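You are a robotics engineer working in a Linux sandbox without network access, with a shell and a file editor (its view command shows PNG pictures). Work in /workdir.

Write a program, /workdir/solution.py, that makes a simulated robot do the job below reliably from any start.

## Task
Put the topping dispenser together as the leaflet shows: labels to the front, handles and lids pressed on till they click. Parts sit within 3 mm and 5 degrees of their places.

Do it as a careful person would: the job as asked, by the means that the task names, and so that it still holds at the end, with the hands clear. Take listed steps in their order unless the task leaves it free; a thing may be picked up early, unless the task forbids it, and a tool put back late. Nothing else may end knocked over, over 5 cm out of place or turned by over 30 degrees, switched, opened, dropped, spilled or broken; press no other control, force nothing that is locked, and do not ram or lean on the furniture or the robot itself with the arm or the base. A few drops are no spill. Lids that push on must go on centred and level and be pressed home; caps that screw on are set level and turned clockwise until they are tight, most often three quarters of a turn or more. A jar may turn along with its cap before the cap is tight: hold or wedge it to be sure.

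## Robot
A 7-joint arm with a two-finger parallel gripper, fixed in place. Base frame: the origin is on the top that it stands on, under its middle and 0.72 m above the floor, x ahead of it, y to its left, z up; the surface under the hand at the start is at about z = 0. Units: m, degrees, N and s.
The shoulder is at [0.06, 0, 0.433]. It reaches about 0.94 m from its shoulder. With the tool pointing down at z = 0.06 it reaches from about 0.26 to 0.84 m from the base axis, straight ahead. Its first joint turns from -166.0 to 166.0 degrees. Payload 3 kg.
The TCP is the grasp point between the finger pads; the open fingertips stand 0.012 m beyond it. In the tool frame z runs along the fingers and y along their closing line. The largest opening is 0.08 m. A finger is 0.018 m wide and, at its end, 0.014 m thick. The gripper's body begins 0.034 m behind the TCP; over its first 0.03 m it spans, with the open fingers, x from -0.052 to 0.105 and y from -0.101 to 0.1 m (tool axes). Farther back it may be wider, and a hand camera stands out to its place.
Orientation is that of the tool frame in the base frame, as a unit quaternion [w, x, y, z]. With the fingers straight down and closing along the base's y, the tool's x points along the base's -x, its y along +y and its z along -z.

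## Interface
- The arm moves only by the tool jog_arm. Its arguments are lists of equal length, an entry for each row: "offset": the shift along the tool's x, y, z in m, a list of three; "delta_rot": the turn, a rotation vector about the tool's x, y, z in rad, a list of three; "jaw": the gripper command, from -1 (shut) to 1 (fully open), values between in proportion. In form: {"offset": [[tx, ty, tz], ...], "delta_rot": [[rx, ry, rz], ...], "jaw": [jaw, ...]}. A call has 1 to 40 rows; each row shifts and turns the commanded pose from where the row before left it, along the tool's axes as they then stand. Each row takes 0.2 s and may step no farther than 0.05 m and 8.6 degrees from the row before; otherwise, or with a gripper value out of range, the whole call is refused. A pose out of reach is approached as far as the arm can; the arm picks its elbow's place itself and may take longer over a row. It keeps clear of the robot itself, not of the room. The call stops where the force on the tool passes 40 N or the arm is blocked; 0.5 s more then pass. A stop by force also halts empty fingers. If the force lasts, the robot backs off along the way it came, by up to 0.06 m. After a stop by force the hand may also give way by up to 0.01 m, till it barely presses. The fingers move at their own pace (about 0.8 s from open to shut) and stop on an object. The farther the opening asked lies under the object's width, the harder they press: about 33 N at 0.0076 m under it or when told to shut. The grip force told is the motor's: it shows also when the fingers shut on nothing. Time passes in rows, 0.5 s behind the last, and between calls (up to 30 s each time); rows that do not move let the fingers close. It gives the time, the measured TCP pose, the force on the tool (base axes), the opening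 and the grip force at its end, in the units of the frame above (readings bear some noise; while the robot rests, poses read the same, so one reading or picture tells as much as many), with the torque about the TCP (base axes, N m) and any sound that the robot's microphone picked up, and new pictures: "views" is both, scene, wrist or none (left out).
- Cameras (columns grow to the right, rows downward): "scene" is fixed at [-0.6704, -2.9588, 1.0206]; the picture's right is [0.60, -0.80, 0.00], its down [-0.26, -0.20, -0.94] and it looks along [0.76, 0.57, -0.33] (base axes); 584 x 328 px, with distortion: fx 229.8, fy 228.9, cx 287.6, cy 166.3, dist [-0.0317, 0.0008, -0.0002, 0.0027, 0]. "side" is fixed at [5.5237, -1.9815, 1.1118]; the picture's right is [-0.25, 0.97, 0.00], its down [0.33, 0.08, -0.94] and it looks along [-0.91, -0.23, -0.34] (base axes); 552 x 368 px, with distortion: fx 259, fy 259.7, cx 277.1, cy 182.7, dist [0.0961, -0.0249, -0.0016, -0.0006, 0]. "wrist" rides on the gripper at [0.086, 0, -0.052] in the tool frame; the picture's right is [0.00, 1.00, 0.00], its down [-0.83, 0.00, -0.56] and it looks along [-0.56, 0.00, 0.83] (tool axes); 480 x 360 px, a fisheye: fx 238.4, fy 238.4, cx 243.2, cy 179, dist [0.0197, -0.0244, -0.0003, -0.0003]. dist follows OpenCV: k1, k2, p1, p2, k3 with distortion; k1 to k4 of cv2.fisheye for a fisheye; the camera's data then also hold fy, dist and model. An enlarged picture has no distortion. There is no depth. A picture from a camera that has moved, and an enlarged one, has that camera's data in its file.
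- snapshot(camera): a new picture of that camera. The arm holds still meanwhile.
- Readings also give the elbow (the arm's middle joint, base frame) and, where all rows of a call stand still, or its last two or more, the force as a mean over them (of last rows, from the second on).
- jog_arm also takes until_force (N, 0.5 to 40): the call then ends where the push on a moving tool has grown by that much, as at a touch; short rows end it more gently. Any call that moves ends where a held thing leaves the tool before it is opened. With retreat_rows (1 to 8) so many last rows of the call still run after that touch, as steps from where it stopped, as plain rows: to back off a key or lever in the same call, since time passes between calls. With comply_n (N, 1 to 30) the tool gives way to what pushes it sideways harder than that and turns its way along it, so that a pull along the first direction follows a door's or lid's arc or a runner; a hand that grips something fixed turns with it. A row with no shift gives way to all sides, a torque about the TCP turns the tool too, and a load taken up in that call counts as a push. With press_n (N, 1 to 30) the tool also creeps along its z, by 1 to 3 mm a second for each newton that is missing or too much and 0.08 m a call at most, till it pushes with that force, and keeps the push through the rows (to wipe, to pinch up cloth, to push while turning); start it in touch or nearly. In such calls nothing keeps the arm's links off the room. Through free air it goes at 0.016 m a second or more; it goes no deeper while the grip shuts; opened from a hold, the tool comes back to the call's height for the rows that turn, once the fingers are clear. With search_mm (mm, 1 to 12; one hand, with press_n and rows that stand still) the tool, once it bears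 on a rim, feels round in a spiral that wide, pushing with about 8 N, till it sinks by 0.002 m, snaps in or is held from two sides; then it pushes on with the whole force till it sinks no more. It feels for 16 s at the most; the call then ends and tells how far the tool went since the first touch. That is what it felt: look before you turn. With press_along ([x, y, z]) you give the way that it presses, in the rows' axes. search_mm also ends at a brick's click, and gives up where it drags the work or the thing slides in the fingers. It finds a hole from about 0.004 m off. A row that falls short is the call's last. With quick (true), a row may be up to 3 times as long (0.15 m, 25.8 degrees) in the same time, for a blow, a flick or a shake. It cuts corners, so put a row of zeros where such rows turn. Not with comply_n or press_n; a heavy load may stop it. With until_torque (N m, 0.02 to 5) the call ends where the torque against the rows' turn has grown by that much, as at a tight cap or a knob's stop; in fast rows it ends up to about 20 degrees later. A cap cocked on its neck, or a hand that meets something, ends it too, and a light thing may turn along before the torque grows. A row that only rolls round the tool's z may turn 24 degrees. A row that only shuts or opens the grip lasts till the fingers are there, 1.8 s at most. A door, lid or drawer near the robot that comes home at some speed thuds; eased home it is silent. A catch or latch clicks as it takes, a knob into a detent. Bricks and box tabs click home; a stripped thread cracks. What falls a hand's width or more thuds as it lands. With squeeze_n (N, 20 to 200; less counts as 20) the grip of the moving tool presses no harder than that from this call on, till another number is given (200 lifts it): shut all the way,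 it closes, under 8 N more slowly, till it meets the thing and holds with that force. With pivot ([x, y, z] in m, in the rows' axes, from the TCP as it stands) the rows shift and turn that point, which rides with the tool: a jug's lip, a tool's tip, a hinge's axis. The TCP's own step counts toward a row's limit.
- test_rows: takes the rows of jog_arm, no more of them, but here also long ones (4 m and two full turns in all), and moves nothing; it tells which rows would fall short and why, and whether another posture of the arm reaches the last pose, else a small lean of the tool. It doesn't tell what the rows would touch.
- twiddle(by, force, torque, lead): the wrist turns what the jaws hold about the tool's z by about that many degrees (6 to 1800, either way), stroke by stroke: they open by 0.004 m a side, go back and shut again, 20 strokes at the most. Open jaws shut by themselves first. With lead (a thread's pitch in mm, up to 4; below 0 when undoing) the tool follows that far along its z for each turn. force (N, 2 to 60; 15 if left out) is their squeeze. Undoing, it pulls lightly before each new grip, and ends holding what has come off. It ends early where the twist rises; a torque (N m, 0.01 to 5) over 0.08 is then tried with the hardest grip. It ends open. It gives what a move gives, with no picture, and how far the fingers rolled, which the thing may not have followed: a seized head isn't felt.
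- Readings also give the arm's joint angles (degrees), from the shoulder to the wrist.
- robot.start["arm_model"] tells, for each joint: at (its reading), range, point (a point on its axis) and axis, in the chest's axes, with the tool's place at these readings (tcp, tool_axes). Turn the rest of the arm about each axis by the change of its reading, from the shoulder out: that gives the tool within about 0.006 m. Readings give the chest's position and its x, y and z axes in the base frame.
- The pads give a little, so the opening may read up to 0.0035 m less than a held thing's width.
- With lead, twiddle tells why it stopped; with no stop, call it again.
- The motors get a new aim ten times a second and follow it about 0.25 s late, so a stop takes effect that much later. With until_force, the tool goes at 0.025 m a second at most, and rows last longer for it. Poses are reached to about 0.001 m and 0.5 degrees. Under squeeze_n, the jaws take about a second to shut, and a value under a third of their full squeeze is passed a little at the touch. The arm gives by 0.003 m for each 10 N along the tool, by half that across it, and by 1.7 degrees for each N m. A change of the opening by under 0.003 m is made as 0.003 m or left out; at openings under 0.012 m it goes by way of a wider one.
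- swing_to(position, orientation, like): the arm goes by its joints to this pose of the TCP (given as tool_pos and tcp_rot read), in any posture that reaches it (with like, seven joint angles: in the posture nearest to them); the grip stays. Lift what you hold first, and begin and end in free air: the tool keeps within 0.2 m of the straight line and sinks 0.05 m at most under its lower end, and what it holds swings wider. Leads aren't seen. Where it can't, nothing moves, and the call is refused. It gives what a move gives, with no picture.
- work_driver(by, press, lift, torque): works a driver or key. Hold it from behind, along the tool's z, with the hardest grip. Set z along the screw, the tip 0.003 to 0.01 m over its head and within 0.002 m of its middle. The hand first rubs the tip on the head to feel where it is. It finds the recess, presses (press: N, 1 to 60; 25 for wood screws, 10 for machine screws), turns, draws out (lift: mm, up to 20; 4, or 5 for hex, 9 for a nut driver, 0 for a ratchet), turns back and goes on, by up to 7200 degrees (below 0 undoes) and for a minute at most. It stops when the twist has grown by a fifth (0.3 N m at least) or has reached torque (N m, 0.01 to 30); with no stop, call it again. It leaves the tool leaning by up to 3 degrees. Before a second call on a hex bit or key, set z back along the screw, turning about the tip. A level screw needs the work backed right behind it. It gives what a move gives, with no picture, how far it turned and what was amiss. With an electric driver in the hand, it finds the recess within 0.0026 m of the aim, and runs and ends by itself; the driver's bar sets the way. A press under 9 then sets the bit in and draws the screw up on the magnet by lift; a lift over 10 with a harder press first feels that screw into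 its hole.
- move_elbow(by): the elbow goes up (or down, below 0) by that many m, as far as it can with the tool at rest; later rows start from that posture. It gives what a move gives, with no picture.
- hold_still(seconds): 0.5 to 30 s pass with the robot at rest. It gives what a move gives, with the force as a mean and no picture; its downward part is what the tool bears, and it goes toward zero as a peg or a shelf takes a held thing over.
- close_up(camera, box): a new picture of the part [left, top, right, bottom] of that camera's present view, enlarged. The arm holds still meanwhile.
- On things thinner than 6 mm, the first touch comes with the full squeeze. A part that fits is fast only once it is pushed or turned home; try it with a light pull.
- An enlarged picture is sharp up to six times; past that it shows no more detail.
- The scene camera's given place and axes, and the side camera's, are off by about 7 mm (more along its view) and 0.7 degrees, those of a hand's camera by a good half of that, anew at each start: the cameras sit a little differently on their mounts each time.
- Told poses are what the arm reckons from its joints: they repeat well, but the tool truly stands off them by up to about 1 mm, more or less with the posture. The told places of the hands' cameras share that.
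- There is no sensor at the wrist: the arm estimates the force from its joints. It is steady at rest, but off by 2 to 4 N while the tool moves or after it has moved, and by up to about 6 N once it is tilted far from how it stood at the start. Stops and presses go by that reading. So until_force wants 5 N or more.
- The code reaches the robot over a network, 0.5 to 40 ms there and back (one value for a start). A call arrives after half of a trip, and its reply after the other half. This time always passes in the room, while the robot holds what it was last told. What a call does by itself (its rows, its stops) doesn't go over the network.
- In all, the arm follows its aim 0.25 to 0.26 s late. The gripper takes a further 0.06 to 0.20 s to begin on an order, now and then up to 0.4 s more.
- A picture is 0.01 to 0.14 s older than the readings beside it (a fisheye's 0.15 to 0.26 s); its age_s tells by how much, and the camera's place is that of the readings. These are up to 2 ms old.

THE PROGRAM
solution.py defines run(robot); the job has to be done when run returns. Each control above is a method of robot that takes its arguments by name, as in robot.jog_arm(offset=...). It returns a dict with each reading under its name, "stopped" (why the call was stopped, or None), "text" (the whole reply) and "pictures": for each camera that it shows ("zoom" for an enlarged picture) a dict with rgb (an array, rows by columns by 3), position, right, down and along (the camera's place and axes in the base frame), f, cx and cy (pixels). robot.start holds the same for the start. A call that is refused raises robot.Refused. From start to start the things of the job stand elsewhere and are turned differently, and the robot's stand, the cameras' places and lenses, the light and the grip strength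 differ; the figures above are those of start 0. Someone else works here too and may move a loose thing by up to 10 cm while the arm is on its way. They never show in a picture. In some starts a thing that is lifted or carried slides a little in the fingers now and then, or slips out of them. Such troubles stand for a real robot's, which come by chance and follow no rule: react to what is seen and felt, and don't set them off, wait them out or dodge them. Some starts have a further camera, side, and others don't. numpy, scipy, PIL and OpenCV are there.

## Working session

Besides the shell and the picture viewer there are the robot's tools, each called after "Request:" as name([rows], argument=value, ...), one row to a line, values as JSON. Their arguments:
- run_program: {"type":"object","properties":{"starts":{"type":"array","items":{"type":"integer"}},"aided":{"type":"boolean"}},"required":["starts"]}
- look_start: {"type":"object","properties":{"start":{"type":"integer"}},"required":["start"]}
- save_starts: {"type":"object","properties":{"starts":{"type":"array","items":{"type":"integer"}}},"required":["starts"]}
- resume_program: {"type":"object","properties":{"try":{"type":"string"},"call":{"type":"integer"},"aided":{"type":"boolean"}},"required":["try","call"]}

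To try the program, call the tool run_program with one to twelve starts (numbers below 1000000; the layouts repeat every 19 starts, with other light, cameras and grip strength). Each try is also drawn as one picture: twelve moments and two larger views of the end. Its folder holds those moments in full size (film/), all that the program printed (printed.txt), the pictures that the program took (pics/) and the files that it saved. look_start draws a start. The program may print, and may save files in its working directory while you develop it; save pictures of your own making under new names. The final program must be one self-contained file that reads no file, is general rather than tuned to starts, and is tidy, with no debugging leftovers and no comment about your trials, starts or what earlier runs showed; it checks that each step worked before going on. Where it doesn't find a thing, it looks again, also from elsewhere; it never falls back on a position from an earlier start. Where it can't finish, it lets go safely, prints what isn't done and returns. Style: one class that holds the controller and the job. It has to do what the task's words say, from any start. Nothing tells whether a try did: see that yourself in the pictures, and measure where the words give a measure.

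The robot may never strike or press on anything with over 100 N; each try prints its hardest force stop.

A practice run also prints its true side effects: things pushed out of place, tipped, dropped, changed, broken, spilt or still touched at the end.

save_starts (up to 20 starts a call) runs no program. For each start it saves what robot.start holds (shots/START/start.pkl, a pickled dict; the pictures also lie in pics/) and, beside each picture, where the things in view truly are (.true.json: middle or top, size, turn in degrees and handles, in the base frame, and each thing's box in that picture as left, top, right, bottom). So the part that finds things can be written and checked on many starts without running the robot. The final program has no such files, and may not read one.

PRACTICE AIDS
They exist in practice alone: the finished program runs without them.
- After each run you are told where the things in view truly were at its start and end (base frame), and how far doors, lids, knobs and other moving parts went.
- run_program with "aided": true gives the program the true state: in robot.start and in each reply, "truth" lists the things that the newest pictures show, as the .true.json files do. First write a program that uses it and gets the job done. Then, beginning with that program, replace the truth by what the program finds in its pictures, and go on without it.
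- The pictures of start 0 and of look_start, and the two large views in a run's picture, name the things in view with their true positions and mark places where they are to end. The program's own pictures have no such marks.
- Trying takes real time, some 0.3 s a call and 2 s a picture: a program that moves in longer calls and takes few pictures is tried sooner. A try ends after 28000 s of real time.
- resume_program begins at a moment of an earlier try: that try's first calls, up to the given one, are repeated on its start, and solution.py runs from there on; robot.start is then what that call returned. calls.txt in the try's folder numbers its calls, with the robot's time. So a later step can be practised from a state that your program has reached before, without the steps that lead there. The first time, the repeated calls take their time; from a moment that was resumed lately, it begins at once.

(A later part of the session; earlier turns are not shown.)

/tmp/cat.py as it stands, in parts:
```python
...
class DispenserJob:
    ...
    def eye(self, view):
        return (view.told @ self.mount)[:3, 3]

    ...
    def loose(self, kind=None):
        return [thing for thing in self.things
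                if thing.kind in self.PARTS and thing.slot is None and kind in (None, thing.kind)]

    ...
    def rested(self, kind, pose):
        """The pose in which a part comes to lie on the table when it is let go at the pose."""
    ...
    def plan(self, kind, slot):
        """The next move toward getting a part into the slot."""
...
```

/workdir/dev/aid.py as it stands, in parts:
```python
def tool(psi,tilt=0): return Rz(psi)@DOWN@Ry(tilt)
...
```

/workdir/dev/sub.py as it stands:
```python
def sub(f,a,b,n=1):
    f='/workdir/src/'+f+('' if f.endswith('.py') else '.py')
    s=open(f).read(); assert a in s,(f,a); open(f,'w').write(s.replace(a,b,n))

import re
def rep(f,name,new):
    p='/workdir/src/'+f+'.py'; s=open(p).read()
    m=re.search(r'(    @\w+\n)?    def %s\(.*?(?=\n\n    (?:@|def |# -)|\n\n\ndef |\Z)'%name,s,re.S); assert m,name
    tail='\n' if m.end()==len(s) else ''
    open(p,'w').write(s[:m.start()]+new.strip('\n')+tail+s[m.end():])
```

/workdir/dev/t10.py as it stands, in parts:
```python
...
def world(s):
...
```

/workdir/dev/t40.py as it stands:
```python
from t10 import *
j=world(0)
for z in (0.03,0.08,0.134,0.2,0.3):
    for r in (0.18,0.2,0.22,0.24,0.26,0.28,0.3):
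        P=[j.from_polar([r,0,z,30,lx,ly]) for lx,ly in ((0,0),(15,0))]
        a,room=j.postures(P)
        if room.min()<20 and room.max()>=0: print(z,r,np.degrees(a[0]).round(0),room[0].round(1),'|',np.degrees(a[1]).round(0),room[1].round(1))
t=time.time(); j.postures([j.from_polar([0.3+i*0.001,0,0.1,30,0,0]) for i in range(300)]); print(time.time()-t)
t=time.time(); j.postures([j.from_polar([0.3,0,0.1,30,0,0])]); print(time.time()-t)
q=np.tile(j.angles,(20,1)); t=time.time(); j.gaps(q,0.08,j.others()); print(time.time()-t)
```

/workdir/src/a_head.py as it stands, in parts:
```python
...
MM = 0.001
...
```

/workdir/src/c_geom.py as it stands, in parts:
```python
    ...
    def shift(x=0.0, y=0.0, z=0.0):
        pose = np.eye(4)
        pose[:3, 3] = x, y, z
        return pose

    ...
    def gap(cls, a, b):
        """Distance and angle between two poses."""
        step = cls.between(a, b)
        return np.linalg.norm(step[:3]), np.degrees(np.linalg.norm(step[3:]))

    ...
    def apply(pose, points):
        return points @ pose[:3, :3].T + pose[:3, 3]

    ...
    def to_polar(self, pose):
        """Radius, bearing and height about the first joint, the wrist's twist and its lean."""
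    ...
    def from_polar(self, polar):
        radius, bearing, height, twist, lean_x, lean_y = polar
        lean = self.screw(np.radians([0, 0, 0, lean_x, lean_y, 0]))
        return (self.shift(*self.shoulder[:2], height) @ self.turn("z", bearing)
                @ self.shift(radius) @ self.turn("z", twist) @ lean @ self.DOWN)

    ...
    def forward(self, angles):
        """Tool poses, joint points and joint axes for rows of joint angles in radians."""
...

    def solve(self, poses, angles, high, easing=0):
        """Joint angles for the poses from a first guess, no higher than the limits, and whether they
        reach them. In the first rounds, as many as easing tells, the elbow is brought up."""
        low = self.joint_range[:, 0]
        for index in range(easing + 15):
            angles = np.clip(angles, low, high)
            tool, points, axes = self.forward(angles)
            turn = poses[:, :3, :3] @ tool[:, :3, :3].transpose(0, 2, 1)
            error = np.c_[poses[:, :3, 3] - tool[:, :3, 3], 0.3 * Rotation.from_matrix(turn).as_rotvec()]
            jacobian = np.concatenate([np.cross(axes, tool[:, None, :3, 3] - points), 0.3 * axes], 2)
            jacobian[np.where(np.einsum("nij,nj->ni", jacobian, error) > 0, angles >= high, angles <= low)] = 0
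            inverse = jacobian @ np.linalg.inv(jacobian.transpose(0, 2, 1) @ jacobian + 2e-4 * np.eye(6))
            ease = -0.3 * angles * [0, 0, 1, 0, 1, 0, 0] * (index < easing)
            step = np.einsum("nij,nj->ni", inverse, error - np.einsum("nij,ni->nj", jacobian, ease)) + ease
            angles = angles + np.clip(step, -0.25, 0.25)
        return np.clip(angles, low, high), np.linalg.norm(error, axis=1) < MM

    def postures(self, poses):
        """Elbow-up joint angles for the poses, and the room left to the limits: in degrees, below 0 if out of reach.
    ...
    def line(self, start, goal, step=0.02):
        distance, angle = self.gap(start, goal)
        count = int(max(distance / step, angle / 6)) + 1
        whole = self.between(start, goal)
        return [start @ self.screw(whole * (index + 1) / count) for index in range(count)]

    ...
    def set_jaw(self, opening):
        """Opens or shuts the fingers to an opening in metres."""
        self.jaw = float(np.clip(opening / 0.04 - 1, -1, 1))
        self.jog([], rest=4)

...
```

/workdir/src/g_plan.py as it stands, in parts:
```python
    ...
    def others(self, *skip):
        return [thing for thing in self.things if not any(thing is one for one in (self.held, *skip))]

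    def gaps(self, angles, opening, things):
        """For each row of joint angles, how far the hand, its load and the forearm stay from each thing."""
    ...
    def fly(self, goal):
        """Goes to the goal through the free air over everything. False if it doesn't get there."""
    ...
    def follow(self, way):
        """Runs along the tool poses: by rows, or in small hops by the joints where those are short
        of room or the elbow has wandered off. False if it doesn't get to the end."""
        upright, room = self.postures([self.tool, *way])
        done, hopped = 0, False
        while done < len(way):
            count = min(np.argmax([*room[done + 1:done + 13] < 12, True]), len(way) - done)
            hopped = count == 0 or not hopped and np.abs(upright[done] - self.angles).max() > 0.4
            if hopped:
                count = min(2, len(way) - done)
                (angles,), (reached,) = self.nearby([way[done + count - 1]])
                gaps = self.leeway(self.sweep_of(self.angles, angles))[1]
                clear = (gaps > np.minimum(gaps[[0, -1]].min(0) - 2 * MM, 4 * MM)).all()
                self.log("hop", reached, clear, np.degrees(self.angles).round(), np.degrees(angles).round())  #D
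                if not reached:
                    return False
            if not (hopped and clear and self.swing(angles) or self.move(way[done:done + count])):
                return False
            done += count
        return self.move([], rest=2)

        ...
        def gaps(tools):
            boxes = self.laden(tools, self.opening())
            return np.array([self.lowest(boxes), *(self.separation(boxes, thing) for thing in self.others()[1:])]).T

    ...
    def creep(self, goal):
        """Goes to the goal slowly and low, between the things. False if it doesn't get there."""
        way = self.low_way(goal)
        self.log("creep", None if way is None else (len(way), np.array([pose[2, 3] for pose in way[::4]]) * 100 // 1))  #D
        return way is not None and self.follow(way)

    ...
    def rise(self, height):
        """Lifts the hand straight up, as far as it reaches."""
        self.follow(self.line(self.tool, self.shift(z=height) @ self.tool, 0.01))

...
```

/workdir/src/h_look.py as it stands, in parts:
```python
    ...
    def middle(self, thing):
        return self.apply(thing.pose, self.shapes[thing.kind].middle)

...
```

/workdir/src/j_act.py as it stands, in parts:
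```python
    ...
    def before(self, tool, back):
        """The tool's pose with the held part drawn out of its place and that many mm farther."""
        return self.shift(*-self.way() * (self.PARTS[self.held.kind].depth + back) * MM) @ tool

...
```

```bash
cd /workdir; python3 - <<'E'
import sys; sys.path.insert(0,'dev')
from sub import *
sub('g_plan','count = min(np.argmax([*room[done + 1:done + 13] < 12, True]), len(way) - done)','count = np.argmax([*room[done + 1:done + 13] < 12, True])')
E
cat > dev/t41.py <<'E'
from t10 import *
def fake(j):
    j.n=[0,0.]
    def swing(q):
        j.n[0]+=1; j.n[1]+=0.8+np.degrees(np.abs(q-j.angles).max())/42; j.angles=q; j.tool=j.forward(q[None])[0][0]; return True
    def jog(path,rest=0,**k):
        for p in path:
            q,ok=j.solve(p[None],j.angles[None],j.joint_range[:,1]); j.angles=q[0]; j.tool=j.forward(q)[0][0]
            if not ok[0]: return False
        return True
    j.swing=swing; j.jog=jog; j.reading=dict(j.reading,stopped=None)
    def op(w): j.jaw=w/0.04-1; j.reading['grip_width']=w
    j.set_jaw=op
if __name__=='__main__':
 for s in ([int(a) for a in sys.argv[1:]] or D):
    j=world(s); j.things=[t for t in j.things if t.pose[2,3]>-0.5]; out=[]; t0=time.time(); tc=[]; fake(j)
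    j.table+=[j.middle(t)[:2] for t in j.loose()]+list(j.apply(j.stand.pose,j.shapes['stand'].corners)[:,:2])
    for k in j.PARTS:
        order=sorted((0,1),key=lambda sl:j.to_polar(j.stand.pose@j.shift(0.1*sl-0.05)@j.DOWN)[0])
        for slot in order:
            for n in range(6):
                keep=list(j.things)
                try: p=j.plan(k,slot)
                except RuntimeError as e:
                    j.things=keep; out.append('FAIL '+k); part=j.loose(k)[0]; part.pose=j.goal(k,slot); part.slot=slot; break
                T=p.part.pose@np.linalg.inv(p.grasp.grip); j.set_jaw(p.grasp.opening); j.n=[0,0]
                t1=time.time(); ok=j.fly(j.shift(z=0.08)@T); tc.append(time.time()-t1); c='f%d'%j.n[0] if ok else 'NOFLY'
                if not ok: j.swing(j.postures([j.shift(z=0.08)@T])[0][0])
                if not j.jog(j.line(j.tool,T,0.005)): c+=' DOWN!'
                j.held,j.grip,j.width=p.part,p.grasp.grip,p.grasp.width
                j.jog([j.shift(z=0.02)@T]); j.n=[0,0]
                goal=j.shift(z=0.03)@p.tool if p.slot is None else j.before(p.tool,j.STANDOFF)
                if j.creep(goal): c+=' h%d'%j.n[0] if j.n[0] else ''
                else: c+=' FLOWN' if j.fly(goal) else ' STUCK'
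                if not j.jog(j.line(j.tool,p.tool,0.005)): c+=' IN!'
                j.held=None; j.set_jaw(j.width+0.01)
                if p.cost>60: c+=' c%.0f'%p.cost
                if p.slot is None: p.part.pose=j.rested(p.part.kind,p.tool@p.grasp.grip)
                else: p.part.pose=j.goal(k,slot); p.part.slot=slot
                j.rise(0.06)
                if j.tool[2,3]-p.tool[2,3]<0.055: c+=' r%.0f'%((j.tool[2,3]-p.tool[2,3])*1000)
                if p.slot is None: out.append('mv-%s %s'%(p.part.kind[:2],c))
                else: out.append('%s %s'%(k[:2].upper(),c)); break
            else:
                out.append('LOOP '+k); part=j.loose(k)[0]; part.pose=j.goal(k,slot); part.slot=slot
    print(s,'|'.join(out),'%.0fs %.1f'%(time.time()-t0,max(tc)),flush=True)
E
export OMP_NUM_THREADS=1; (python3 dev/t41.py 0 1 2 3 4 5 6 7 8 > /tmp/a.txt 2>&1 &  python3 dev/t41.py 9 10 11 12 13 14 15 16 17 18 > /tmp/b.txt 2>&1; wait); cat /tmp/a.txt /tmp/b.txt
```

```text
Traceback (most recent call last):
  File "/workdir/dev/t41.py", line 1, in <module>
    from t10 import *
  File "/workdir/dev/t10.py", line 1, in <module>
    from off import *
  File "/workdir/dev/off.py", line 8, in <module>
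    exec(compile(source(),'/tmp/cat.py','exec'),NS); open('/tmp/cat.py','w').write(source())
         ~~~~~~~^^^^^^^^^^^^^^^^^^^^^^^^^^^^^^^
  File "/tmp/cat.py", line 875
    """The first pose on the way at which the arm would touch something or fall short, or None."""
                                                     ^
SyntaxError: invalid syntax
Traceback (most recent call last):
  File "/workdir/dev/t41.py", line 1, in <module>
    from t10 import *
  File "/workdir/dev/t10.py", line 1, in <module>
    from off import *
  File "/workdir/dev/off.py", line 8, in <module>
    exec(compile(source(),'/tmp/cat.py','exec'),NS); open('/tmp/cat.py','w').write(source())
         ~~~~~~~^^^^^^^^^^^^^^^^^^^^^^^^^^^^^^^
  File "/tmp/cat.py", line 875
    """The first pose on the way at which the arm would touch something or fall short, or None."""
                                                     ^
SyntaxError: invalid syntax
```

```bash
cd /workdir; grep -n "    def " src/g_plan.py src/c_geom.py | awk '{print $1,$3}' | tr '\n' ' '; sed -n 865,880p /tmp/cat.py | cut -c1-140; grep -n "first pose on the way" -B6 -A6 src/g_plan.py | cut -c1-140
```

```text
src/g_plan.py:4: boxes(self, src/g_plan.py:11: hand_at(self, src/g_plan.py:16: laden(self, src/g_plan.py:24: placed_boxes(frames, src/g_plan.py:29: lowest(boxes): src/g_plan.py:33: separation(self, src/g_plan.py:50: others(self, src/g_plan.py:53: gaps(self, src/g_plan.py:67: clearance(self, src/g_plan.py:74: opening(self): src/g_plan.py:77: inside(self, src/g_plan.py:83: cheapest(costs): src/g_plan.py:91: leeway(self, src/g_plan.py:96: safe(self, src/g_plan.py:106: sweep_of(self, src/g_plan.py:110: route(self, src/g_plan.py:145: swing(self, src/g_plan.py:160: fly(self, src/g_plan.py:169: follow(self, src/g_plan.py:190: headroom(self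, src/g_plan.py:192: gaps(tools): src/g_plan.py:208: trace(self, src/g_plan.py:219: low_way(self, src/g_plan.py:245: creep(self, src/g_plan.py:251: go(self, src/g_plan.py:256: rise(self, src/g_plan.py:260: screens(self, src/g_plan.py:266: aim(self, src/g_plan.py:272: face(self, src/c_geom.py:4: shift(x=0.0, src/c_geom.py:10: turn(axis, src/c_geom.py:16: screw(step): src/c_geom.py:24: between(a, src/c_geom.py:30: gap(cls, src/c_geom.py:36: apply(pose, src/c_geom.py:39: tool_pose(self, src/c_geom.py:43: to_polar(self, src/c_geom.py:54: from_polar(self, src/c_geom.py:62: forward(self, src/c_geom.py:76: solve(self, src/c_geom.py:93: postures(self, src/c_geom.py:112: nearby(self, src/c_geom.py:121: note(self, src/c_geom.py:132: rows(self, src/c_geom.py:137: jog(self, src/c_geom.py:149: move(self, src/c_geom.py:156: line(self, src/c_geom.py:162: settle(self, src/c_geom.py:171: set_jaw(self, src/c_geom.py:178: read_picture(self, src/c_geom.py:187: snapshot(self): src/c_geom.py:190: close_up(self, src/c_geom.py:201: coarser(self, src/c_geom.py:209: project(self,         polar = [self.to_polar(self.tool)]
        for station in stations[1:]:
            count = max(abs(station[3:] - polar[-1][3:]).max() / 8, 2)
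            polar += list(np.linspace(polar[-1], station, int(count) + 1)[1:])
        poses = self.headroom(np.array([self.from_polar(row) for row in polar]), goal)
        heights, order = ndimage.maximum_filter1d(poses[:, 2, 3], 3), np.arange(len(poses))
        poses[:, 2, 3] = (heights - 0.05 * np.abs(order - order[:, None])).max(1)
        return [row for ends in zip([self.tool, *poses], [*poses, goal]) for row in self.line(*ends, self.CREEP)]

    def snag(self, way):
        """The first pose on the way at which the arm would touch something or fall short, or None."""
        way = way[::-len(way) // 40][::-1]
        close = self.clearance(way, self.opening(), self.others()[1:])[0].min(1) < 2 * MM
        if close.any():
            return way[close.argmax()]
        reply = self.robot.test_rows(**self.rows([self.tool, *way]))
```

```bash
cd /workdir; cat src/*.py > /tmp/x.py; python3 -m py_compile /tmp/x.py 2>&1 | tail -4
```

```text
  File "/tmp/x.py", line 875
    count = np.argmax([*room[done + 1:done + 13] < 12, True])
                                                 ^
SyntaxError: invalid syntax
```

```bash
cd /workdir; python3 - <<'E'
import sys; sys.path.insert(0,'dev')
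from sub import *
sub('g_plan','count = np.argmax([*room[done + 1:done + 13] < 12, True])','count = np.argmax(np.r_[room[done + 1:done + 13], 0] < 12)')
E
export OMP_NUM_THREADS=1; (python3 dev/t41.py 0 1 2 3 4 5 6 7 8 > /tmp/a.txt 2>&1 &  python3 dev/t41.py 9 10 11 12 13 14 15 16 17 18 > /tmp/b.txt 2>&1; wait); cat /tmp/a.txt /tmp/b.txt
```

```text
0 CH f1|CH f2|WH f2 h3 c132|mv-wh f1 c87|WH f1|mv-ha f2 h1 c126|HA f2|mv-ha f2 h1 c119|HA f2 h1|mv-ho f2 c81|HO f2 FLOWN|HO f1 h1|LI f1|LI f1 19s 0.2
1 CH f1|CH f2|WH f2 c64|mv-ho f1 h1|WH f2|mv-ha f2 h1 c124|HA f2|mv-ha f2 h1 c108|HA f2|HO f2 h2|HO f1 h1|LI f1 h1|LI f2 h1 13s 0.2
2 CH f1|CH f2|WH f2 h1|mv-wh f2 c75|WH f1 h1|mv-ha f2 h1 c136|HA f2 h1|mv-ha f2 h1 c123|HA f2|HO f2 h1|HO f2 h1|LI f2|LI f1 16s 0.5
3 CH f1|CH f2|WH f2|mv-ho f2|WH f2|mv-ha f2 h1 c104|HA f2|mv-ha f2 c109|HA f2|HO f2|HO f2|LI f2|LI f1 FLOWN 16s 0.5
4 CH f1|CH f1 h1|WH f2|mv-wh f2 c110|WH f2 h3|mv-ha f2 h1 c137|HA f2 h1|mv-ho f2 h1|mv-ha f2 h2 c106|HA f2 h1|HO f2 h2|HO f2|LI f2|LI f1 19s 0.3
5 CH f1|CH f2 h1|WH f2 h1 c65|mv-wh f3 h1 c134|WH f2 h1 c60|mv-ha f2 h2 c116|HA f2|mv-ha f1 h1 c111|HA f2|HO f2|HO f2 h2|LI f2 h1|LI f1 21s 2.8
6 CH f1 h2|CH f1|WH f2 c70|mv-wh f2 c102|WH f2 c62|mv-ha f2 h2 c157|HA f1 h1 c82|mv-ha f2 h3 c106|HA f2 h2|mv-ho f2 h1 c102|HO f1|HO f1|LI f2 h2|LI f1 h1 22s 0.5
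7 CH f1 h1|CH f1|WH f2 c63|mv-wh f2 c126|WH f2|mv-ha f2 h1 c124|HA f2 h1|mv-ha f2 h2 c109|HA f2 h2|HO f2|HO f1 h1|LI f1|LI f1 20s 1.2
8 CH f1|CH f2 h1|WH f2 h2 c86|mv-wh f2 c116|WH f2 c67|mv-ha f2 h1 c102|HA f2 h1|mv-ha f2 h1 c98|HA f2|HO f2|HO f2|LI f2|LI f2 h2 16s 0.5
9 CH f1|CH f2 h1|WH f2|WH f2|mv-ha f2 c107|HA f2|mv-ha f2 h2 c131|HA f2 h3|HO f2 h3|HO f2|LI f2|LI f1 h1 16s 0.3
10 CH f1|CH f2|WH f2|WH f1|mv-ha f2 c111|HA f2|mv-ha f1 c135|HA f1 h1|HO f2 h1|HO f2 h1|LI f2 h2|LI f1 13s 0.1
11 CH f1|CH f2|WH f2|mv-ho f2|WH f2|mv-ha f2 h1 c102|HA f2|mv-ha f2 h1 c112|HA f2|HO f2|HO f2 h2|LI f2|LI f1 17s 0.5
12 CH f1|CH f2|WH f2|WH f2|mv-ha f2 h1 c120|HA f2 h1|mv-ha f2 h1 c128|HA f3 h2|HO f2 h1|HO f2|LI f2 h1|LI f1 15s 0.6
13 CH f1|CH f1 h1|WH f2 h1|WH f2|mv-ha f2 h1 c117|HA f1|mv-ha f2 h1 c129|HA f2|HO f1|HO f2|LI f2 h1|LI f1 h1 15s 0.3
14 CH f1 h2|CH f1|mv-wh f2 c100|WH f2 h1|mv-wh f2 h1 c129|WH f2 h1|mv-ha f2 h2 c116|HA f2|mv-ho f1|mv-ha f2 h1 c104|HA f2|HO f2|HO f2|LI f2|LI f1 h1 22s 0.3
15 CH f1|CH f2 h3|mv-wh f1 h1 c75|WH f1|mv-wh f2 h1 c78|WH f1 h1|mv-ha f2 h1 c111|HA f2|mv-ha f2 h1 c115|HA f2 h1|HO f2|HO f1|LI f2|LI f1 h1 20s 0.2
16 CH f1 h2|CH f2|WH f2|WH f1|mv-ha f2 c121|HA f2 h1|mv-ha f2 h1 c122|HA f1 h1|HO f2 h1|HO f2 h1|LI f2|LI f2 h2 16s 0.4
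17 CH f1|CH f2|WH f2|mv-ho f2|WH f2|mv-ha f2 h1 c108|HA f2|mv-ha f2 c120|HA f1|HO f1|HO f2|LI f2 h1|LI f1 19s 0.4
18 CH f1 h2|CH f1 h2|mv-wh f2 c1519|mv-wh f1 c1516|mv-wh f1 c1516|mv-wh f1 c1516|mv-wh f1 c1516|mv-wh f1 c1516|LOOP wheel|WH f2 FLOWN c116|mv-ha f1 h1 c1571|mv-ha f2 c1516|mv-ha f1 c1514|mv-ha f1 c1514|mv-ha f1 c1514|mv-ha f1 c1514|LOOP handle|mv-ha f2 c156|HA f2 h2 c75|HO f2|HO f2 h1|LI f2|LI f2 h1 62s 0.4
```

```bash
cd /workdir; cat > dev/t42.py <<'E'
from t10 import *
j=world(18); j.things=[t for t in j.things if t.pose[2,3]>-0.5]
for sl,c in enumerate(j.loose('chute')): c.pose=j.goal('chute',sl); c.slot=sl
g=j.goal('wheel',0); print(j.to_polar(g@j.DOWN))
for tw,lx,ly in ((2.74,0,10),(2.74,0,0),(2.74,0,20),(182.7,0,0),(182.7,0,-10),(182.7,0,10),(184.9,30,9),(2.7,15,10),(2.7,-15,10)):
    print(tw,lx,ly)
    for z in (0.134,0.205,0.23):
        P=j.from_polar([0.266,54.27,z,tw,lx,ly]); a,room=j.postures([P]); e=j.gap(j.forward(a)[0][0],P)
        print('   ',z,np.degrees(a[0]).round(0),room.round(1),round(e[0]*1000,1),round(e[1],1),j.gaps(a,0.018,j.others()).min().round(3))
E
python3 dev/t42.py
```

```text
[  0.3   54.76   0.13 -87.76   0.     0.  ]
2.74 0 10
    0.134 [ 56.   8.  -1. 171.  -2.  11.  -1.] [19.9] 0.0 0.0 0.002
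    0.205 [ 44. -13.  12. 173.   5.  30.  -6.] [-1.] 1.9 0.3 0.03
    0.23 [ 43. -19.  14. 173.   7.  36.  -7.] [-1.] 1.4 0.2 0.056
2.74 0 0
    0.134 [ 49.  11.  18. 173.  46.  -5. -36.] [9.7] 0.0 0.0 0.007
    0.205 [ -3. -46.  84. 173.  77.  48. -51.] [2.2] 0.1 0.0 0.032
    0.23 [ -2. -67.  83. 173.  80.  69. -51.] [-1.] 0.2 0.0 0.057
2.74 0 20
    0.134 [ 55.   9.  -1. 165.  -2.  26.  -1.] [32.3] 0.0 0.0 -0.007
    0.205 [ 54.  -8.   0. 167.  -1.  41.  -1.] [28.5] 0.0 0.0 0.029
    0.23 [ 54. -14.   0. 167.  -1.  47.  -1.] [28.8] 0.0 0.0 0.054
182.7 0 0
    0.134 [  53.   11.   12.  173.   36.   -4. -208.] [-1.] 5.2 0.5 0.002
    0.205 [   9.  -18.   60.  173.   41.   24. -208.] [-1.] 17.9 2.4 0.03
    0.23 [  15.  -27.   53.  173.   41.   33. -208.] [-1.] 18.2 2.5 0.057
182.7 0 -10
    0.134 [  56.    8.   -1.  171.   -2.   11. -181.] [13.4] 0.0 0.0 -0.001
    0.205 [  45.  -12.   11.  173.    4.   30. -185.] [-1.] 1.6 0.2 0.03
    0.23 [  45.  -19.   12.  173.    6.   36. -187.] [-1.] 1.2 0.2 0.056
182.7 0 10
    0.134 [  31.   23.   32.  173.   33.  -25. -208.] [-1.] 23.9 2.0 -0.014
    0.205 [   7.  -10.   64.  173.   44.    9. -208.] [-1.] 41.3 5.1 0.024
    0.23 [  17.  -22.   54.  173.   45.   22. -208.] [-1.] 42.1 5.6 0.055
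184.9 30 9
    0.134 [ 63.   9.  -2. 167. -98.  30. -82.] [28.9] 0.0 0.0 0.002
    0.205 [ 103.  -14.  -44.  173.  -81.   41. -105.] [-1.] 8.0 0.6 0.019
    0.23 [ 131.  -52.  -74.  173.  -90.   80. -108.] [-1.] 9.9 1.2 0.045
2.7 15 10
    0.134 [ 40.   9.  14. 167.  40.  19. -42.] [27.2] 0.0 0.0 -0.012
    0.205 [ 57. -11.  -8. 172.  22.  34. -27.] [19.] 0.0 0.0 0.025
    0.23 [ 56. -18.  -8. 172.  17.  39. -23.] [18.5] 0.0 0.0 0.05
2.7 -15 10
    0.134 [ 69.   9. -15. 167. -45.  19.  42.] [27.1] 0.0 0.0 -0.004
    0.205 [ 50. -12.   9. 172. -24.  33.  24.] [17.6] 0.0 0.0 0.025
    0.23 [ 52. -18.   9. 173. -19.  38.  19.] [16.9] 0.0 0.0 0.05
```

```bash
cd /workdir; python3 - <<'E'
import sys; sys.path.insert(0,'dev')
from sub import *
rep('c_geom','solve','''
    def solve(self, poses, angles, high, easing=0):
        """Joint angles for the poses from a first guess, no higher than the limits, and whether they
        reach them. In the first rounds, as many as easing tells, the elbow is brought up."""
        low, damping, rounds = self.joint_range[:, 0], (4e-4 if easing else 4e-5), (easing + 10 if easing else 40)
        for index in range(rounds):
            angles = np.clip(angles, low, high)
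            tool, points, axes = self.forward(angles)
            turn = poses[:, :3, :3] @ tool[:, :3, :3].transpose(0, 2, 1)
            error = np.c_[poses[:, :3, 3] - tool[:, :3, 3], 0.3 * Rotation.from_matrix(turn).as_rotvec()]
            jacobian = np.concatenate([np.cross(axes, tool[:, None, :3, 3] - points), 0.3 * axes], 2)
            jacobian[np.where(np.einsum("nij,nj->ni", jacobian, error) > 0, angles >= high, angles <= low)] = 0
            inverse = jacobian @ np.linalg.inv(jacobian.transpose(0, 2, 1) @ jacobian + damping * np.eye(6))
            ease = -0.3 * angles * [0, 0, 1, 0, 1, 0, 0] * (index < easing)
            step = np.einsum("nij,nj->ni", inverse, error - np.einsum("nij,ni->nj", jacobian, ease)) + ease
            angles = angles + step * 0.25 / np.abs(step).max(1, keepdims=True).clip(0.25)
        return np.clip(angles, low, high), np.linalg.norm(error, axis=1) < MM
''')
E
python3 dev/t42.py | head -16; python3 dev/t40.py | tail -14
```

```text
[  0.3   54.76   0.13 -87.76   0.     0.  ]
2.74 0 10
    0.134 [ 56.   8.  -1. 171.  -2.  11.  -1.] [19.9] 0.0 0.0 0.002
    0.205 [ 23. -15.  38. 173.  19.  31. -15.] [14.9] 0.0 0.0 0.031
    0.23 [ 31. -21.  30. 173.  18.  37. -14.] [15.1] 0.0 0.0 0.056
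2.74 0 0
    0.134 [ 49.  11.  18. 173.  46.  -5. -36.] [9.7] 0.0 0.0 0.007
    0.205 [ -3. -47.  84. 173.  77.  48. -51.] [2.2] 0.0 0.0 0.032
    0.23 [ -2. -69.  83. 173.  81.  70. -51.] [-1.] 0.0 0.0 0.057
2.74 0 20
    0.134 [ 55.   9.  -1. 165.  -2.  26.  -1.] [32.3] 0.0 0.0 -0.007
    0.205 [ 54.  -8.   0. 167.  -1.  41.  -1.] [28.5] 0.0 0.0 0.029
    0.23 [ 54. -14.   0. 167.  -1.  47.  -1.] [28.8] 0.0 0.0 0.054
182.7 0 0
    0.134 [  53.   11.   12.  173.   36.   -4. -208.] [-1.] 5.2 0.5 0.002
    0.205 [   9.  -18.   60.  173.   41.   24. -208.] [-1.] 17.9 2.4 0.03
0.134 0.24 [-24.  14.  41. 173.  69. -10. -82.] 1.7 | [-10.   7.  14. 172.  55.  15. -80.] 18.9
0.134 0.26 [ -8.  11.  23. 173.  52.  -5. -68.] 7.9 | [-15.   8.  17. 169.  48.  15. -75.] 23.4
0.134 0.28 [ -1.  10.   8. 173.  24.  -4. -47.] 14.2 | [-19.  10.  20. 167.  41.  15. -70.] 28.2
0.2 0.24 [-58. -84.  96. 173.  94.  85. -81.] -1.0 | [-63. -37.  75. 173.  69.  54. -84.] 5.4
0.2 0.26 [-58. -71.  92. 173.  90.  71. -81.] -1.0 | [-33. -14.  36. 173.  41.  33. -67.] 12.6
0.2 0.28 [-53. -22.  71. 173.  57.  25. -67.] 7.4 | [  5.  -9.  -8. 171.  24.  28. -55.] 19.8
0.2 0.3 [-32. -10.  40. 173.  24.  16. -46.] 14.4 | [  3.  -6.  -5. 168.  25.  29. -56.] 26.9
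0.3 0.24 [-56. -98.  69. 173.  71. 100. -80.] -1.0 | [-41. -50.  40. 173.  43.  69. -69.] 10.2
0.3 0.26 [-50. -73.  64. 173.  62.  76. -73.] -1.0 | [ -1. -37.  -7. 173.  10.  53. -43.] 16.6
0.3 0.28 [-33. -46.  42. 173.  38.  51. -57.] 11.7 | [  0. -32.  -7. 169.  11.  51. -43.] 23.2
0.3 0.3 [  0. -33.  -0. 172.   0.  41. -30.] 18.2 | [  1. -27.  -7. 166.  12.  50. -44.] 29.8
0.07647180557250977
0.008984088897705078
0.002682209014892578
```

```bash
cd /workdir; cat src/e_fit.py | sed -n '1,114p' | cut -c1-150; cat dev/t35.py dev/ih.py | cut -c1-220
```

```text
    # ------------------------------------------------------------ model fitting

    def eye(self, view):
        return (view.told @ self.mount)[:3, 3]

    @staticmethod
    def in_frame(view, pixels, border=3):
        inside = ((pixels > border) & (pixels < np.array(view.rgb.shape[1::-1]) - border - 1)).all(-1)
        return inside if view.dist is None else inside & (np.linalg.norm(pixels - view.centre, axis=-1) < 1.1 * view.f)

    @staticmethod
    def sample(image, pixels):
        flat = np.asarray(pixels, np.float32).reshape(len(pixels), -1, 2)
        values = cv2.remap(image, flat, None, cv2.INTER_LINEAR, borderMode=cv2.BORDER_REPLICATE)
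        return values.reshape(pixels.shape[:-1] + image.shape[2:])

    @staticmethod
    def tones(view):
        """The picture, smoothed and with its dark tones lifted."""
        if not hasattr(view, "tones"):
            view.tones = cv2.GaussianBlur((view.rgb.astype(np.float32) / 255 + 0.02) ** 0.7, (0, 0), 0.8)
        return view.tones

    def hidden(self, view, points, screens):
        """Which of the points lie outside the picture or behind one of the (shape, pose) screens."""
        hidden = ~self.in_frame(view, self.project(view, points))
        for shape, pose in screens:
            hidden[~hidden] = self.blocked(shape, pose, points[~hidden], self.eye(view))
        return hidden

    def edges(self, view, shape, pose, screens=()):
        """The edge samples in view: their indices, their normals in the picture and their weights."""
        eye = self.apply(np.linalg.inv(pose), self.eye(view))
        rays = eye - shape.points
        rays /= np.linalg.norm(rays, axis=1, keepdims=True)
        facing = np.einsum("nkj,nj->nk", shape.normals, rays)
        outline = (facing > 0).sum(1) == 1
        crease = (facing > 0.1).all(1) & (np.prod(shape.normals, 1).sum(1) < 0.85)
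        index = np.flatnonzero(outline | crease)
        index = index[~self.hidden(view, self.apply(pose, shape.points[index]), [(shape, pose), *screens])]
        ends = [self.project(view, self.apply(pose, shape.points[index] + way * shape.tangents[index]))
                for way in (-MM / 2, MM / 2)]
        along = ends[1] - ends[0]
        scale = np.linalg.norm(along, axis=1) + 1e-9
        weights = shape.lengths[index] / MM * scale * np.where(outline[index], 1, 0.5)
        if shape.inner < 1:
            beside = shape.points[index] + 0.4 * MM * shape.normals[index].sum(1)
            weights[self.blocked(shape, np.eye(4), 3 * beside - 2 * eye, eye)] *= shape.inner
        return index, along[:, ::-1] * [1, -1] / scale[:, None], weights

    def find_edges(self, view, pixels, normals, reach):
        """For each pixel, how far along its normal the picture has an edge, and how clear that is."""
        steps = np.arange(-np.ceil(1.5 * reach) - 2, np.ceil(1.5 * reach) + 3)
        line = pixels[:, None] + steps[:, None] * normals[:, None]
        side = (normals[:, ::-1] * [1, -1])[:, None]
        profile = sum(self.sample(self.tones(view), line + way * side) for way in (-2, 0, 2)) / 3
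        slope = np.linalg.norm(profile[:, 2:] - profile[:, :-2], axis=2)
        before, middle, after = slope[:, :-2], slope[:, 1:-1], slope[:, 2:]
        places = steps[2:-2] + 0.5 * (before - after) / np.minimum(before - 2 * middle + after, -1e-9)
        clarity = np.where((middle >= before) & (middle > after), middle ** 2 / (middle ** 2 + 0.04 ** 2), 0)
        best = np.argmax(clarity * middle ** 0.25 * np.exp(-0.5 * np.minimum((places / reach) ** 2, 50)), 1)
        rows = np.arange(len(pixels))
        return np.where(clarity[rows, best] > 0, places[rows, best], 0), clarity[rows, best]

    def fit(self, shape, pose, views, spread, screens=(), reach=(8, 5, 3, 2, 1.5, 1.5), axes=None,
            mount_spread=None, start=None):
        """Fits the pose to the edges in the views; returns it and the share of its edges that agree.

        spread tells how far it may shift (mm) and turn (degrees) about its middle in the given axes.
        With mount_spread, the camera's place on the hand is fitted too.
        """
        frame = self.shift(*self.apply(pose, shape.middle))
        frame[:3, :3] = np.eye(3) if axes is None else axes[:3, :3]
        local, mount = np.linalg.solve(frame, pose), self.mount
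        units = np.tile(np.repeat([MM, np.radians(1)], 3), 2)
        spread = np.r_[spread, np.zeros(6) if mount_spread is None else mount_spread] * units
        free = np.flatnonzero(spread)

        def place(state):
            self.mount = mount @ self.screw(state[6:])
            return frame @ self.screw(state[:6]) @ local

        def pixels(state, view, index):
            return self.project(view, self.apply(place(state), shape.points[index]))

        state, agree, total = np.zeros(12), 0.0, 0.0
        if start is not None:
            state[free] = self.between(frame, start @ np.linalg.inv(local))[free]
        for width in reach:
            slopes, misses, weights, agree, total = [], [], [], 0.0, 0.0
            for view in views:
                index, normals, weight = self.edges(view, shape, place(state), [*screens, *self.hand(view)])
                if len(index) == 0:
                    continue
                base = pixels(state, view, index)
                miss, clarity = self.find_edges(view, base, normals, width)
                slopes.append(np.stack([((pixels(state + 1e-5 * np.eye(12)[k], view, index) - base) * normals).sum(1)
                                        for k in free], 1) / 1e-5)
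                misses.append(miss)
                pixel = np.linalg.norm(frame[:3, 3] - self.eye(view)) / view.f / MM
                weights.append(weight * clarity * (0.1 if mount_spread is None else min(1, 300 * pixel ** 2 / weight.sum())))
                agree += weight @ (clarity / (1 + (miss / 1.4) ** 4))
                total += weight.sum()
            if not slopes:
                break
            slope, miss, weight = np.vstack(slopes), np.concatenate(misses), np.concatenate(weights)
            step = np.zeros(len(free))
            for _ in range(4):
                robust = weight / (1 + ((miss - slope @ step) / (0.4 * width)) ** 2) ** 2 / (0.4 * width) ** 2
                step = np.linalg.solve(slope.T * robust @ slope + np.diag(spread[free] ** -2.0),
                                       slope.T * robust @ miss - state[free] / spread[free] ** 2)
            state[free] += step
        return place(state), agree / max(total, 1e-9)
from ih import *
kind=sys.argv[1]; E=[]; import os; INNER=float(os.environ.get("INNER",0))
for r,n,j,v,t,cnt in inhand(kind,'02[02]*'):
    if r in('020_0','020_3') or cnt>(3 if r[:3]=='022' else 1): continue
    if kind=='wheel' and abs((np.degrees(np.arctan2(*(j.tool@j.grip)[[1,0],0]))-t['yaw']+180)%360-180)>90: continue
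    if INNER: j.shapes[kind].inner=INNER
    t0=time.time(); j.last_agree=0; j.measure_grip(v)
    P=j.tool@j.grip
    e,tilt,tt=terr(j,kind,P,t)
    if kind in('wheel','handle'): tilt=abs(90-tilt); tt=abs(90-tt)
    d=pickle.load(open(rdir(r)+'/d%03d.pkl'%n,'rb')); rel=np.full(3,np.nan); mag=np.nan
    st=[u for u in d['truth'] if 'stand' in u['name']]
    if len(d['items'])>1 and st:
        mk,mp=d['items'][1]; mate=min((u for u in j.things if u.kind==mk),key=lambda u:np.abs(u.pose-mp).sum())
        try:
            j.measure_mate(mate,v,kind!='handle'); tm=tpose3(j,mk,d,mate.pose)
            em=(j.middle(mate)-tm['centre'])*1000; rel=(j.tool[:3,:3]@e-em)@j.stand.pose[:3,:3]
        except RuntimeError: rel[:]=99
    E.append([*e,tilt-tt,j.last_agree,*rel,time.time()-t0])
    if np.abs(e).max()>3 or abs(tilt-tt)>2 or j.last_agree<0.5 or np.nanmax(np.abs([*rel[:2],0]))>1.6: print(kind,r,n,cnt,e.round(1),'tilt %.0f %s'%(tilt,tt),'%.2f'%j.last_agree,'rel',rel.round(1),flush=True)
E=np.array(E); m=np.nanmedian(E,0); print(kind,len(E),'median',m,'\n mad',np.nanmedian(np.abs(E-m),0))
from rp import *
import os
def tpose3(j,kind,d,pose):
    c=j.apply(pose,j.shapes[kind].middle)
    ts=[t for t in d['truth'] if KIND.get(t['name'])==kind]
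    if not ts: return None
    return min(ts,key=lambda t:np.linalg.norm(t['centre']-c))
def inhand(kind,runs='02*'):
    """(run,n,job,view,truth,first) with job.grip = grip as taken"""
    for dd in sorted(glob.glob('/workdir/runs/%s_start*'%runs)):
        r=dd.split('/')[-1].replace('start',''); g=None; cnt=0
        for f in sorted(glob.glob(dd+'/d*_%s.jpg'%kind)):
            n=int(f.split('/')[-1][1:4]); name=f.split('/')[-1].split('_')[1]
            if name=='take':
                d=pickle.load(open(dd+'/d%03d.pkl'%n,'rb')); g=np.linalg.solve(d['view']['tool'],d['items'][0][1]); cnt=0
            elif name in('align','put') and g is not None:
                j,v,d=rstate(r,n); j.grip=g; t=tpose3(j,kind,d,d['items'][0][1]); cnt+=1
                if t is not None and j.held is not None: yield r,n,j,v,t,cnt
def terr(j,kind,pose,t):
    e=(j.apply(pose,j.shapes[kind].middle)-t['centre'])*1000
    ax=pose[:3,1] if kind in('wheel','handle') else pose[:3,2]
    tilt=np.degrees(np.arccos(ax[2]))
    return e@j.tool[:3,:3], tilt, t['tilt']
```

```bash
cd /workdir; sed -n '/def match/,/^    def [a-z]*(self, colour/p' src/f_find.py | head -60 | cut -c1-150; grep -h " grip " runs/024_start*/log.txt | awk '{print $4}' | sort | uniq -c; grep -h " grip hopper" runs/024_start*/log.txt | cut -c11-150 | sort -k3 | head -12
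```

```text
    def match(self, shape, poses, views, span, step, screens=(), spread=(5, 5, 0, 0, 0, 8), axes=None,
              ways=np.eye(3)[:2], tries=3, shakes=0):
        """The best fit from a scan round the poses, and the share of its edges that agree."""
        middle = self.apply(poses[0], shape.middle)
        first = max(2, *(step * view.f / np.linalg.norm(middle - self.eye(view)) for view in views))
        reach = np.maximum(first * np.array([1, 0.7, 0.5, 0.3, 0.2, 0]), 1.5)
        fits = [self.fit(shape, pose, views, spread, screens, reach, axes)
                for _, pose in self.scan(shape, poses, views, span, step, screens, ways)[:tries]]
        return self.shake(shape, *max(fits, key=lambda entry: entry[1]), views, spread, screens, axes, shakes)

    def shake(self, shape, pose, score, views, spread, screens=(), axes=None, count=12):
        """Fits anew from poses close by, since an edge is easily taken for its neighbour."""
        frame = self.shift(*self.apply(pose, shape.middle))
        frame[:3, :3] = np.eye(3) if axes is None else axes[:3, :3]
        sizes = np.minimum(spread, [3.2, 3.2, 3.2, 6, 6, 6]) * np.repeat([MM, np.radians(1)], 3)
        index, patience = 0, count
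        while index < min(patience, 4 * count):
            index += 1
            shares = (2 * (index * np.sqrt([2, 3, 5, 7, 11, 13]) % 1) - 1) * (1 if index % 2 else 0.5)
            start = frame @ self.screw(sizes * shares) @ np.linalg.solve(frame, pose)
            other, agree = self.fit(shape, pose, views, spread, screens, (4, 2.5, 1.5, 1.5), axes, start=start)
            if agree > score + 0.02:
                patience = index + count
            if agree > score:
                pose, score = other, agree
        return pose, score

    def level(self, height):
        """A grid of points over the table within reach, at a height."""
        xs, ys = np.arange(-0.3, 1.0, self.CELL), np.arange(-1.0, 1.0, self.CELL)
        return np.dstack([*np.meshgrid(xs, ys), np.full((len(ys), len(xs)), height)])

    def seen(self, view, cells, screens):
        coarse = cells[::3, ::3]
        seen = ~self.hidden(view, coarse.reshape(-1, 3), [*screens, *self.hand(view)])
        seen = cv2.erode(seen.reshape(coarse.shape[:2]).astype(np.float32), np.ones((3, 3)))
        return cv2.resize(seen, cells.shape[1::-1], interpolation=cv2.INTER_NEAREST)

    def peaks(self, score, apart, count):
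        """Rows and columns of the highest local maxima within the arm's reach."""
        reach = np.linalg.norm(self.level(0)[..., :2] - self.shoulder[:2], axis=2)
        highest = ndimage.maximum_filter(score, int(2 * apart / self.CELL) + 1)
        tops = np.argwhere((score == highest) & (score > 0) & (reach > 0.13) & (reach < 0.84))
        return [tuple(top) for top in tops[np.argsort(-score[tuple(tops.T)])[:count]]]

    def sweep(self, shape, heights, views, count):
        """Likely poses of a large upright thing, by its level edges at the given heights."""
        layers = []
        for height in heights:
            cells = self.level(height)
            seen = [self.seen(view, cells, [])[..., None] for view in views]
            field = sum(share * self.grain(self.sample(self.tones(view), self.project(view, cells)), 1.0)
                        for view, share in zip(views, seen)) / (sum(seen) + 0.5)
            level = np.flatnonzero((np.abs(shape.points[:, 2] - height) < MM / 10))
            layers.append((np.pad(field, ((70, 70), (70, 70), (0, 0))), level[::len(level) // 50 + 1]))
        rows, columns = cells.shape[:2]
        best, best_yaw = np.zeros((2, rows, columns), np.float32)
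        for yaw in np.arange(0, 360, 2.5):
            turn, score = self.turn("z", yaw), np.zeros((rows, columns), np.float32)
            for field, index in layers:
     38 chute
     54 handle
     33 hopper
     30 lid
     49 wheel
grip hopper 0.201 [-1.50 -0.2 -0.2 0.1 -1.00 0] 0.531 [-7.90 -0.1 18.80 -0.4 -1.00 -0] T[-5.20 2.60 22.70] y-0.7 t0
grip hopper 0.298 [-1.60 0.2 -0.5 0.2 -1.40 0.1] 0.868 [-10.90 1.60 8.20 -0.2 -20.90 -0] T[4.00 7.40 6.90] y-0.4 t0
grip hopper 0.383 [0.5 -0.1 0.4 -0.1 0.5 -0] 0.685 [0.6 -0.2 1.20 0.4 0.1 -0] T[1.30 0.4 -0.6] y0.3 t0
grip hopper 0.429 [0.5 0 -0 0.2 0.5 0.2] 0.711 [1.10 -0.3 0.7 0.1 0.1 0.1] T[-0.5 -0.2 0.4] y0.3 t0
grip hopper 0.436 [-0.6 -0.5 0.4 0.5 0.2 -0] 0.682 [-0.7 -0.1 1.60 -0.2 0.1 -0] T[0.3 0.6 -0.5] y-0.4 t0
grip hopper 0.438 [2.20 0.8 -0.3 -0.4 1.00 -0.3] 0.486 [11.40 -0.4 -7.70 0.2 20.70 -0] T[-1.20 1.00 -0.3] y-0.3 t0
grip hopper 0.497 [-0.6 0.5 0.5 -0.1 -0.1 -0.2] 0.772 [0.2 0.8 0.6 0.1 -0.5 -0] T[-1.40 1.00 -1.10] y-0.5 t0
grip hopper 0.543 [0.2 -0.4 -1.50 -0.1 -0.1 0.1] 0.791 [1.30 -0.5 -0.9 -0 -0 0.1] T[0.3 -1.50 0.7] y-0.1 t0
grip hopper 0.549 [1.30 0.6 -1.00 -0.1 -0.7 0] 0.87 [0.5 1.50 0.8 -0 -0 -0] T[-0.6 -1.40 0.8] y-0.6 t0
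grip hopper 0.588 [0 -0.3 0.5 0 0.1 -0] 0.864 [0.9 -1.40 -0.6 0.4 0 0.3] T[-0.4 -0.2 -1.20] y-0.3 t0
grip hopper 0.667 [-0.2 0.6 0.1 -0.1 -0.1 -0] 0.667 [-0.2 0.6 0.1 -0.1 -0.1 -0] T[0.5 0.7 -1.80] y0.3 t0
grip hopper 0.671 [-0.3 -0.3 0 0.2 -0.1 0.1] 0.762 [-1.30 -0.6 0.4 0.2 -0.3 0.1] T[-0.3 -0.1 0.1] y0.2 t0
```

```bash
cd /workdir; python3 - <<'E'
import glob,re,numpy as np,collections
d=collections.defaultdict(list)
for f in glob.glob('runs/024_start*/log.txt'):
    for l in open(f):
        m=re.search(r' grip (\w+) ([\d.]+) \[(.*?)\] ([\d.]+) \[(.*?)\]',l)
        if m:
            a,b=float(m[2]),float(m[4]); s=np.array(m[5].split(),float)
            d[m[1]].append(max(a,b))
            if b>a+0.04 and (np.abs(s[[0,2]]).max()>4 or abs(s[4])>4 and m[1]!='wheel'): print(f[5:16],m[1],a,b,s)
for k,v in d.items(): print(k,np.percentile(v,[0,5,25,50,100]).round(2))
E
```

```text
024_start16 wheel 0.331 0.479 [-4.3 -0.1  1.9  0.2 -0.3 -0.4]
024_start16 lid 0.547 0.845 [-3.3 -0.4  5.9 -0.2 -1.5  3.2]
024_start4/ hopper 0.201 0.531 [-7.9 -0.1 18.8 -0.4 -1.  -0. ]
024_start4/ hopper 0.438 0.486 [11.4 -0.4 -7.7  0.2 20.7 -0. ]
024_start4/ hopper 0.298 0.868 [-10.9   1.6   8.2  -0.2 -20.9  -0. ]
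024_start18 wheel 0.431 0.54 [ 4.5 -1.8 -0.5  2.2 -3.   0.2]
024_start18 wheel 0.509 0.63 [-7.2  0.9  0.6 -2.1  1.7  0.1]
chute [0.7  0.72 0.76 0.8  0.89]
wheel [0.48 0.63 0.72 0.74 0.81]
handle [0.65 0.69 0.77 0.8  0.89]
lid [0.8  0.82 0.85 0.87 0.92]
hopper [0.49 0.61 0.72 0.78 0.9 ]
```

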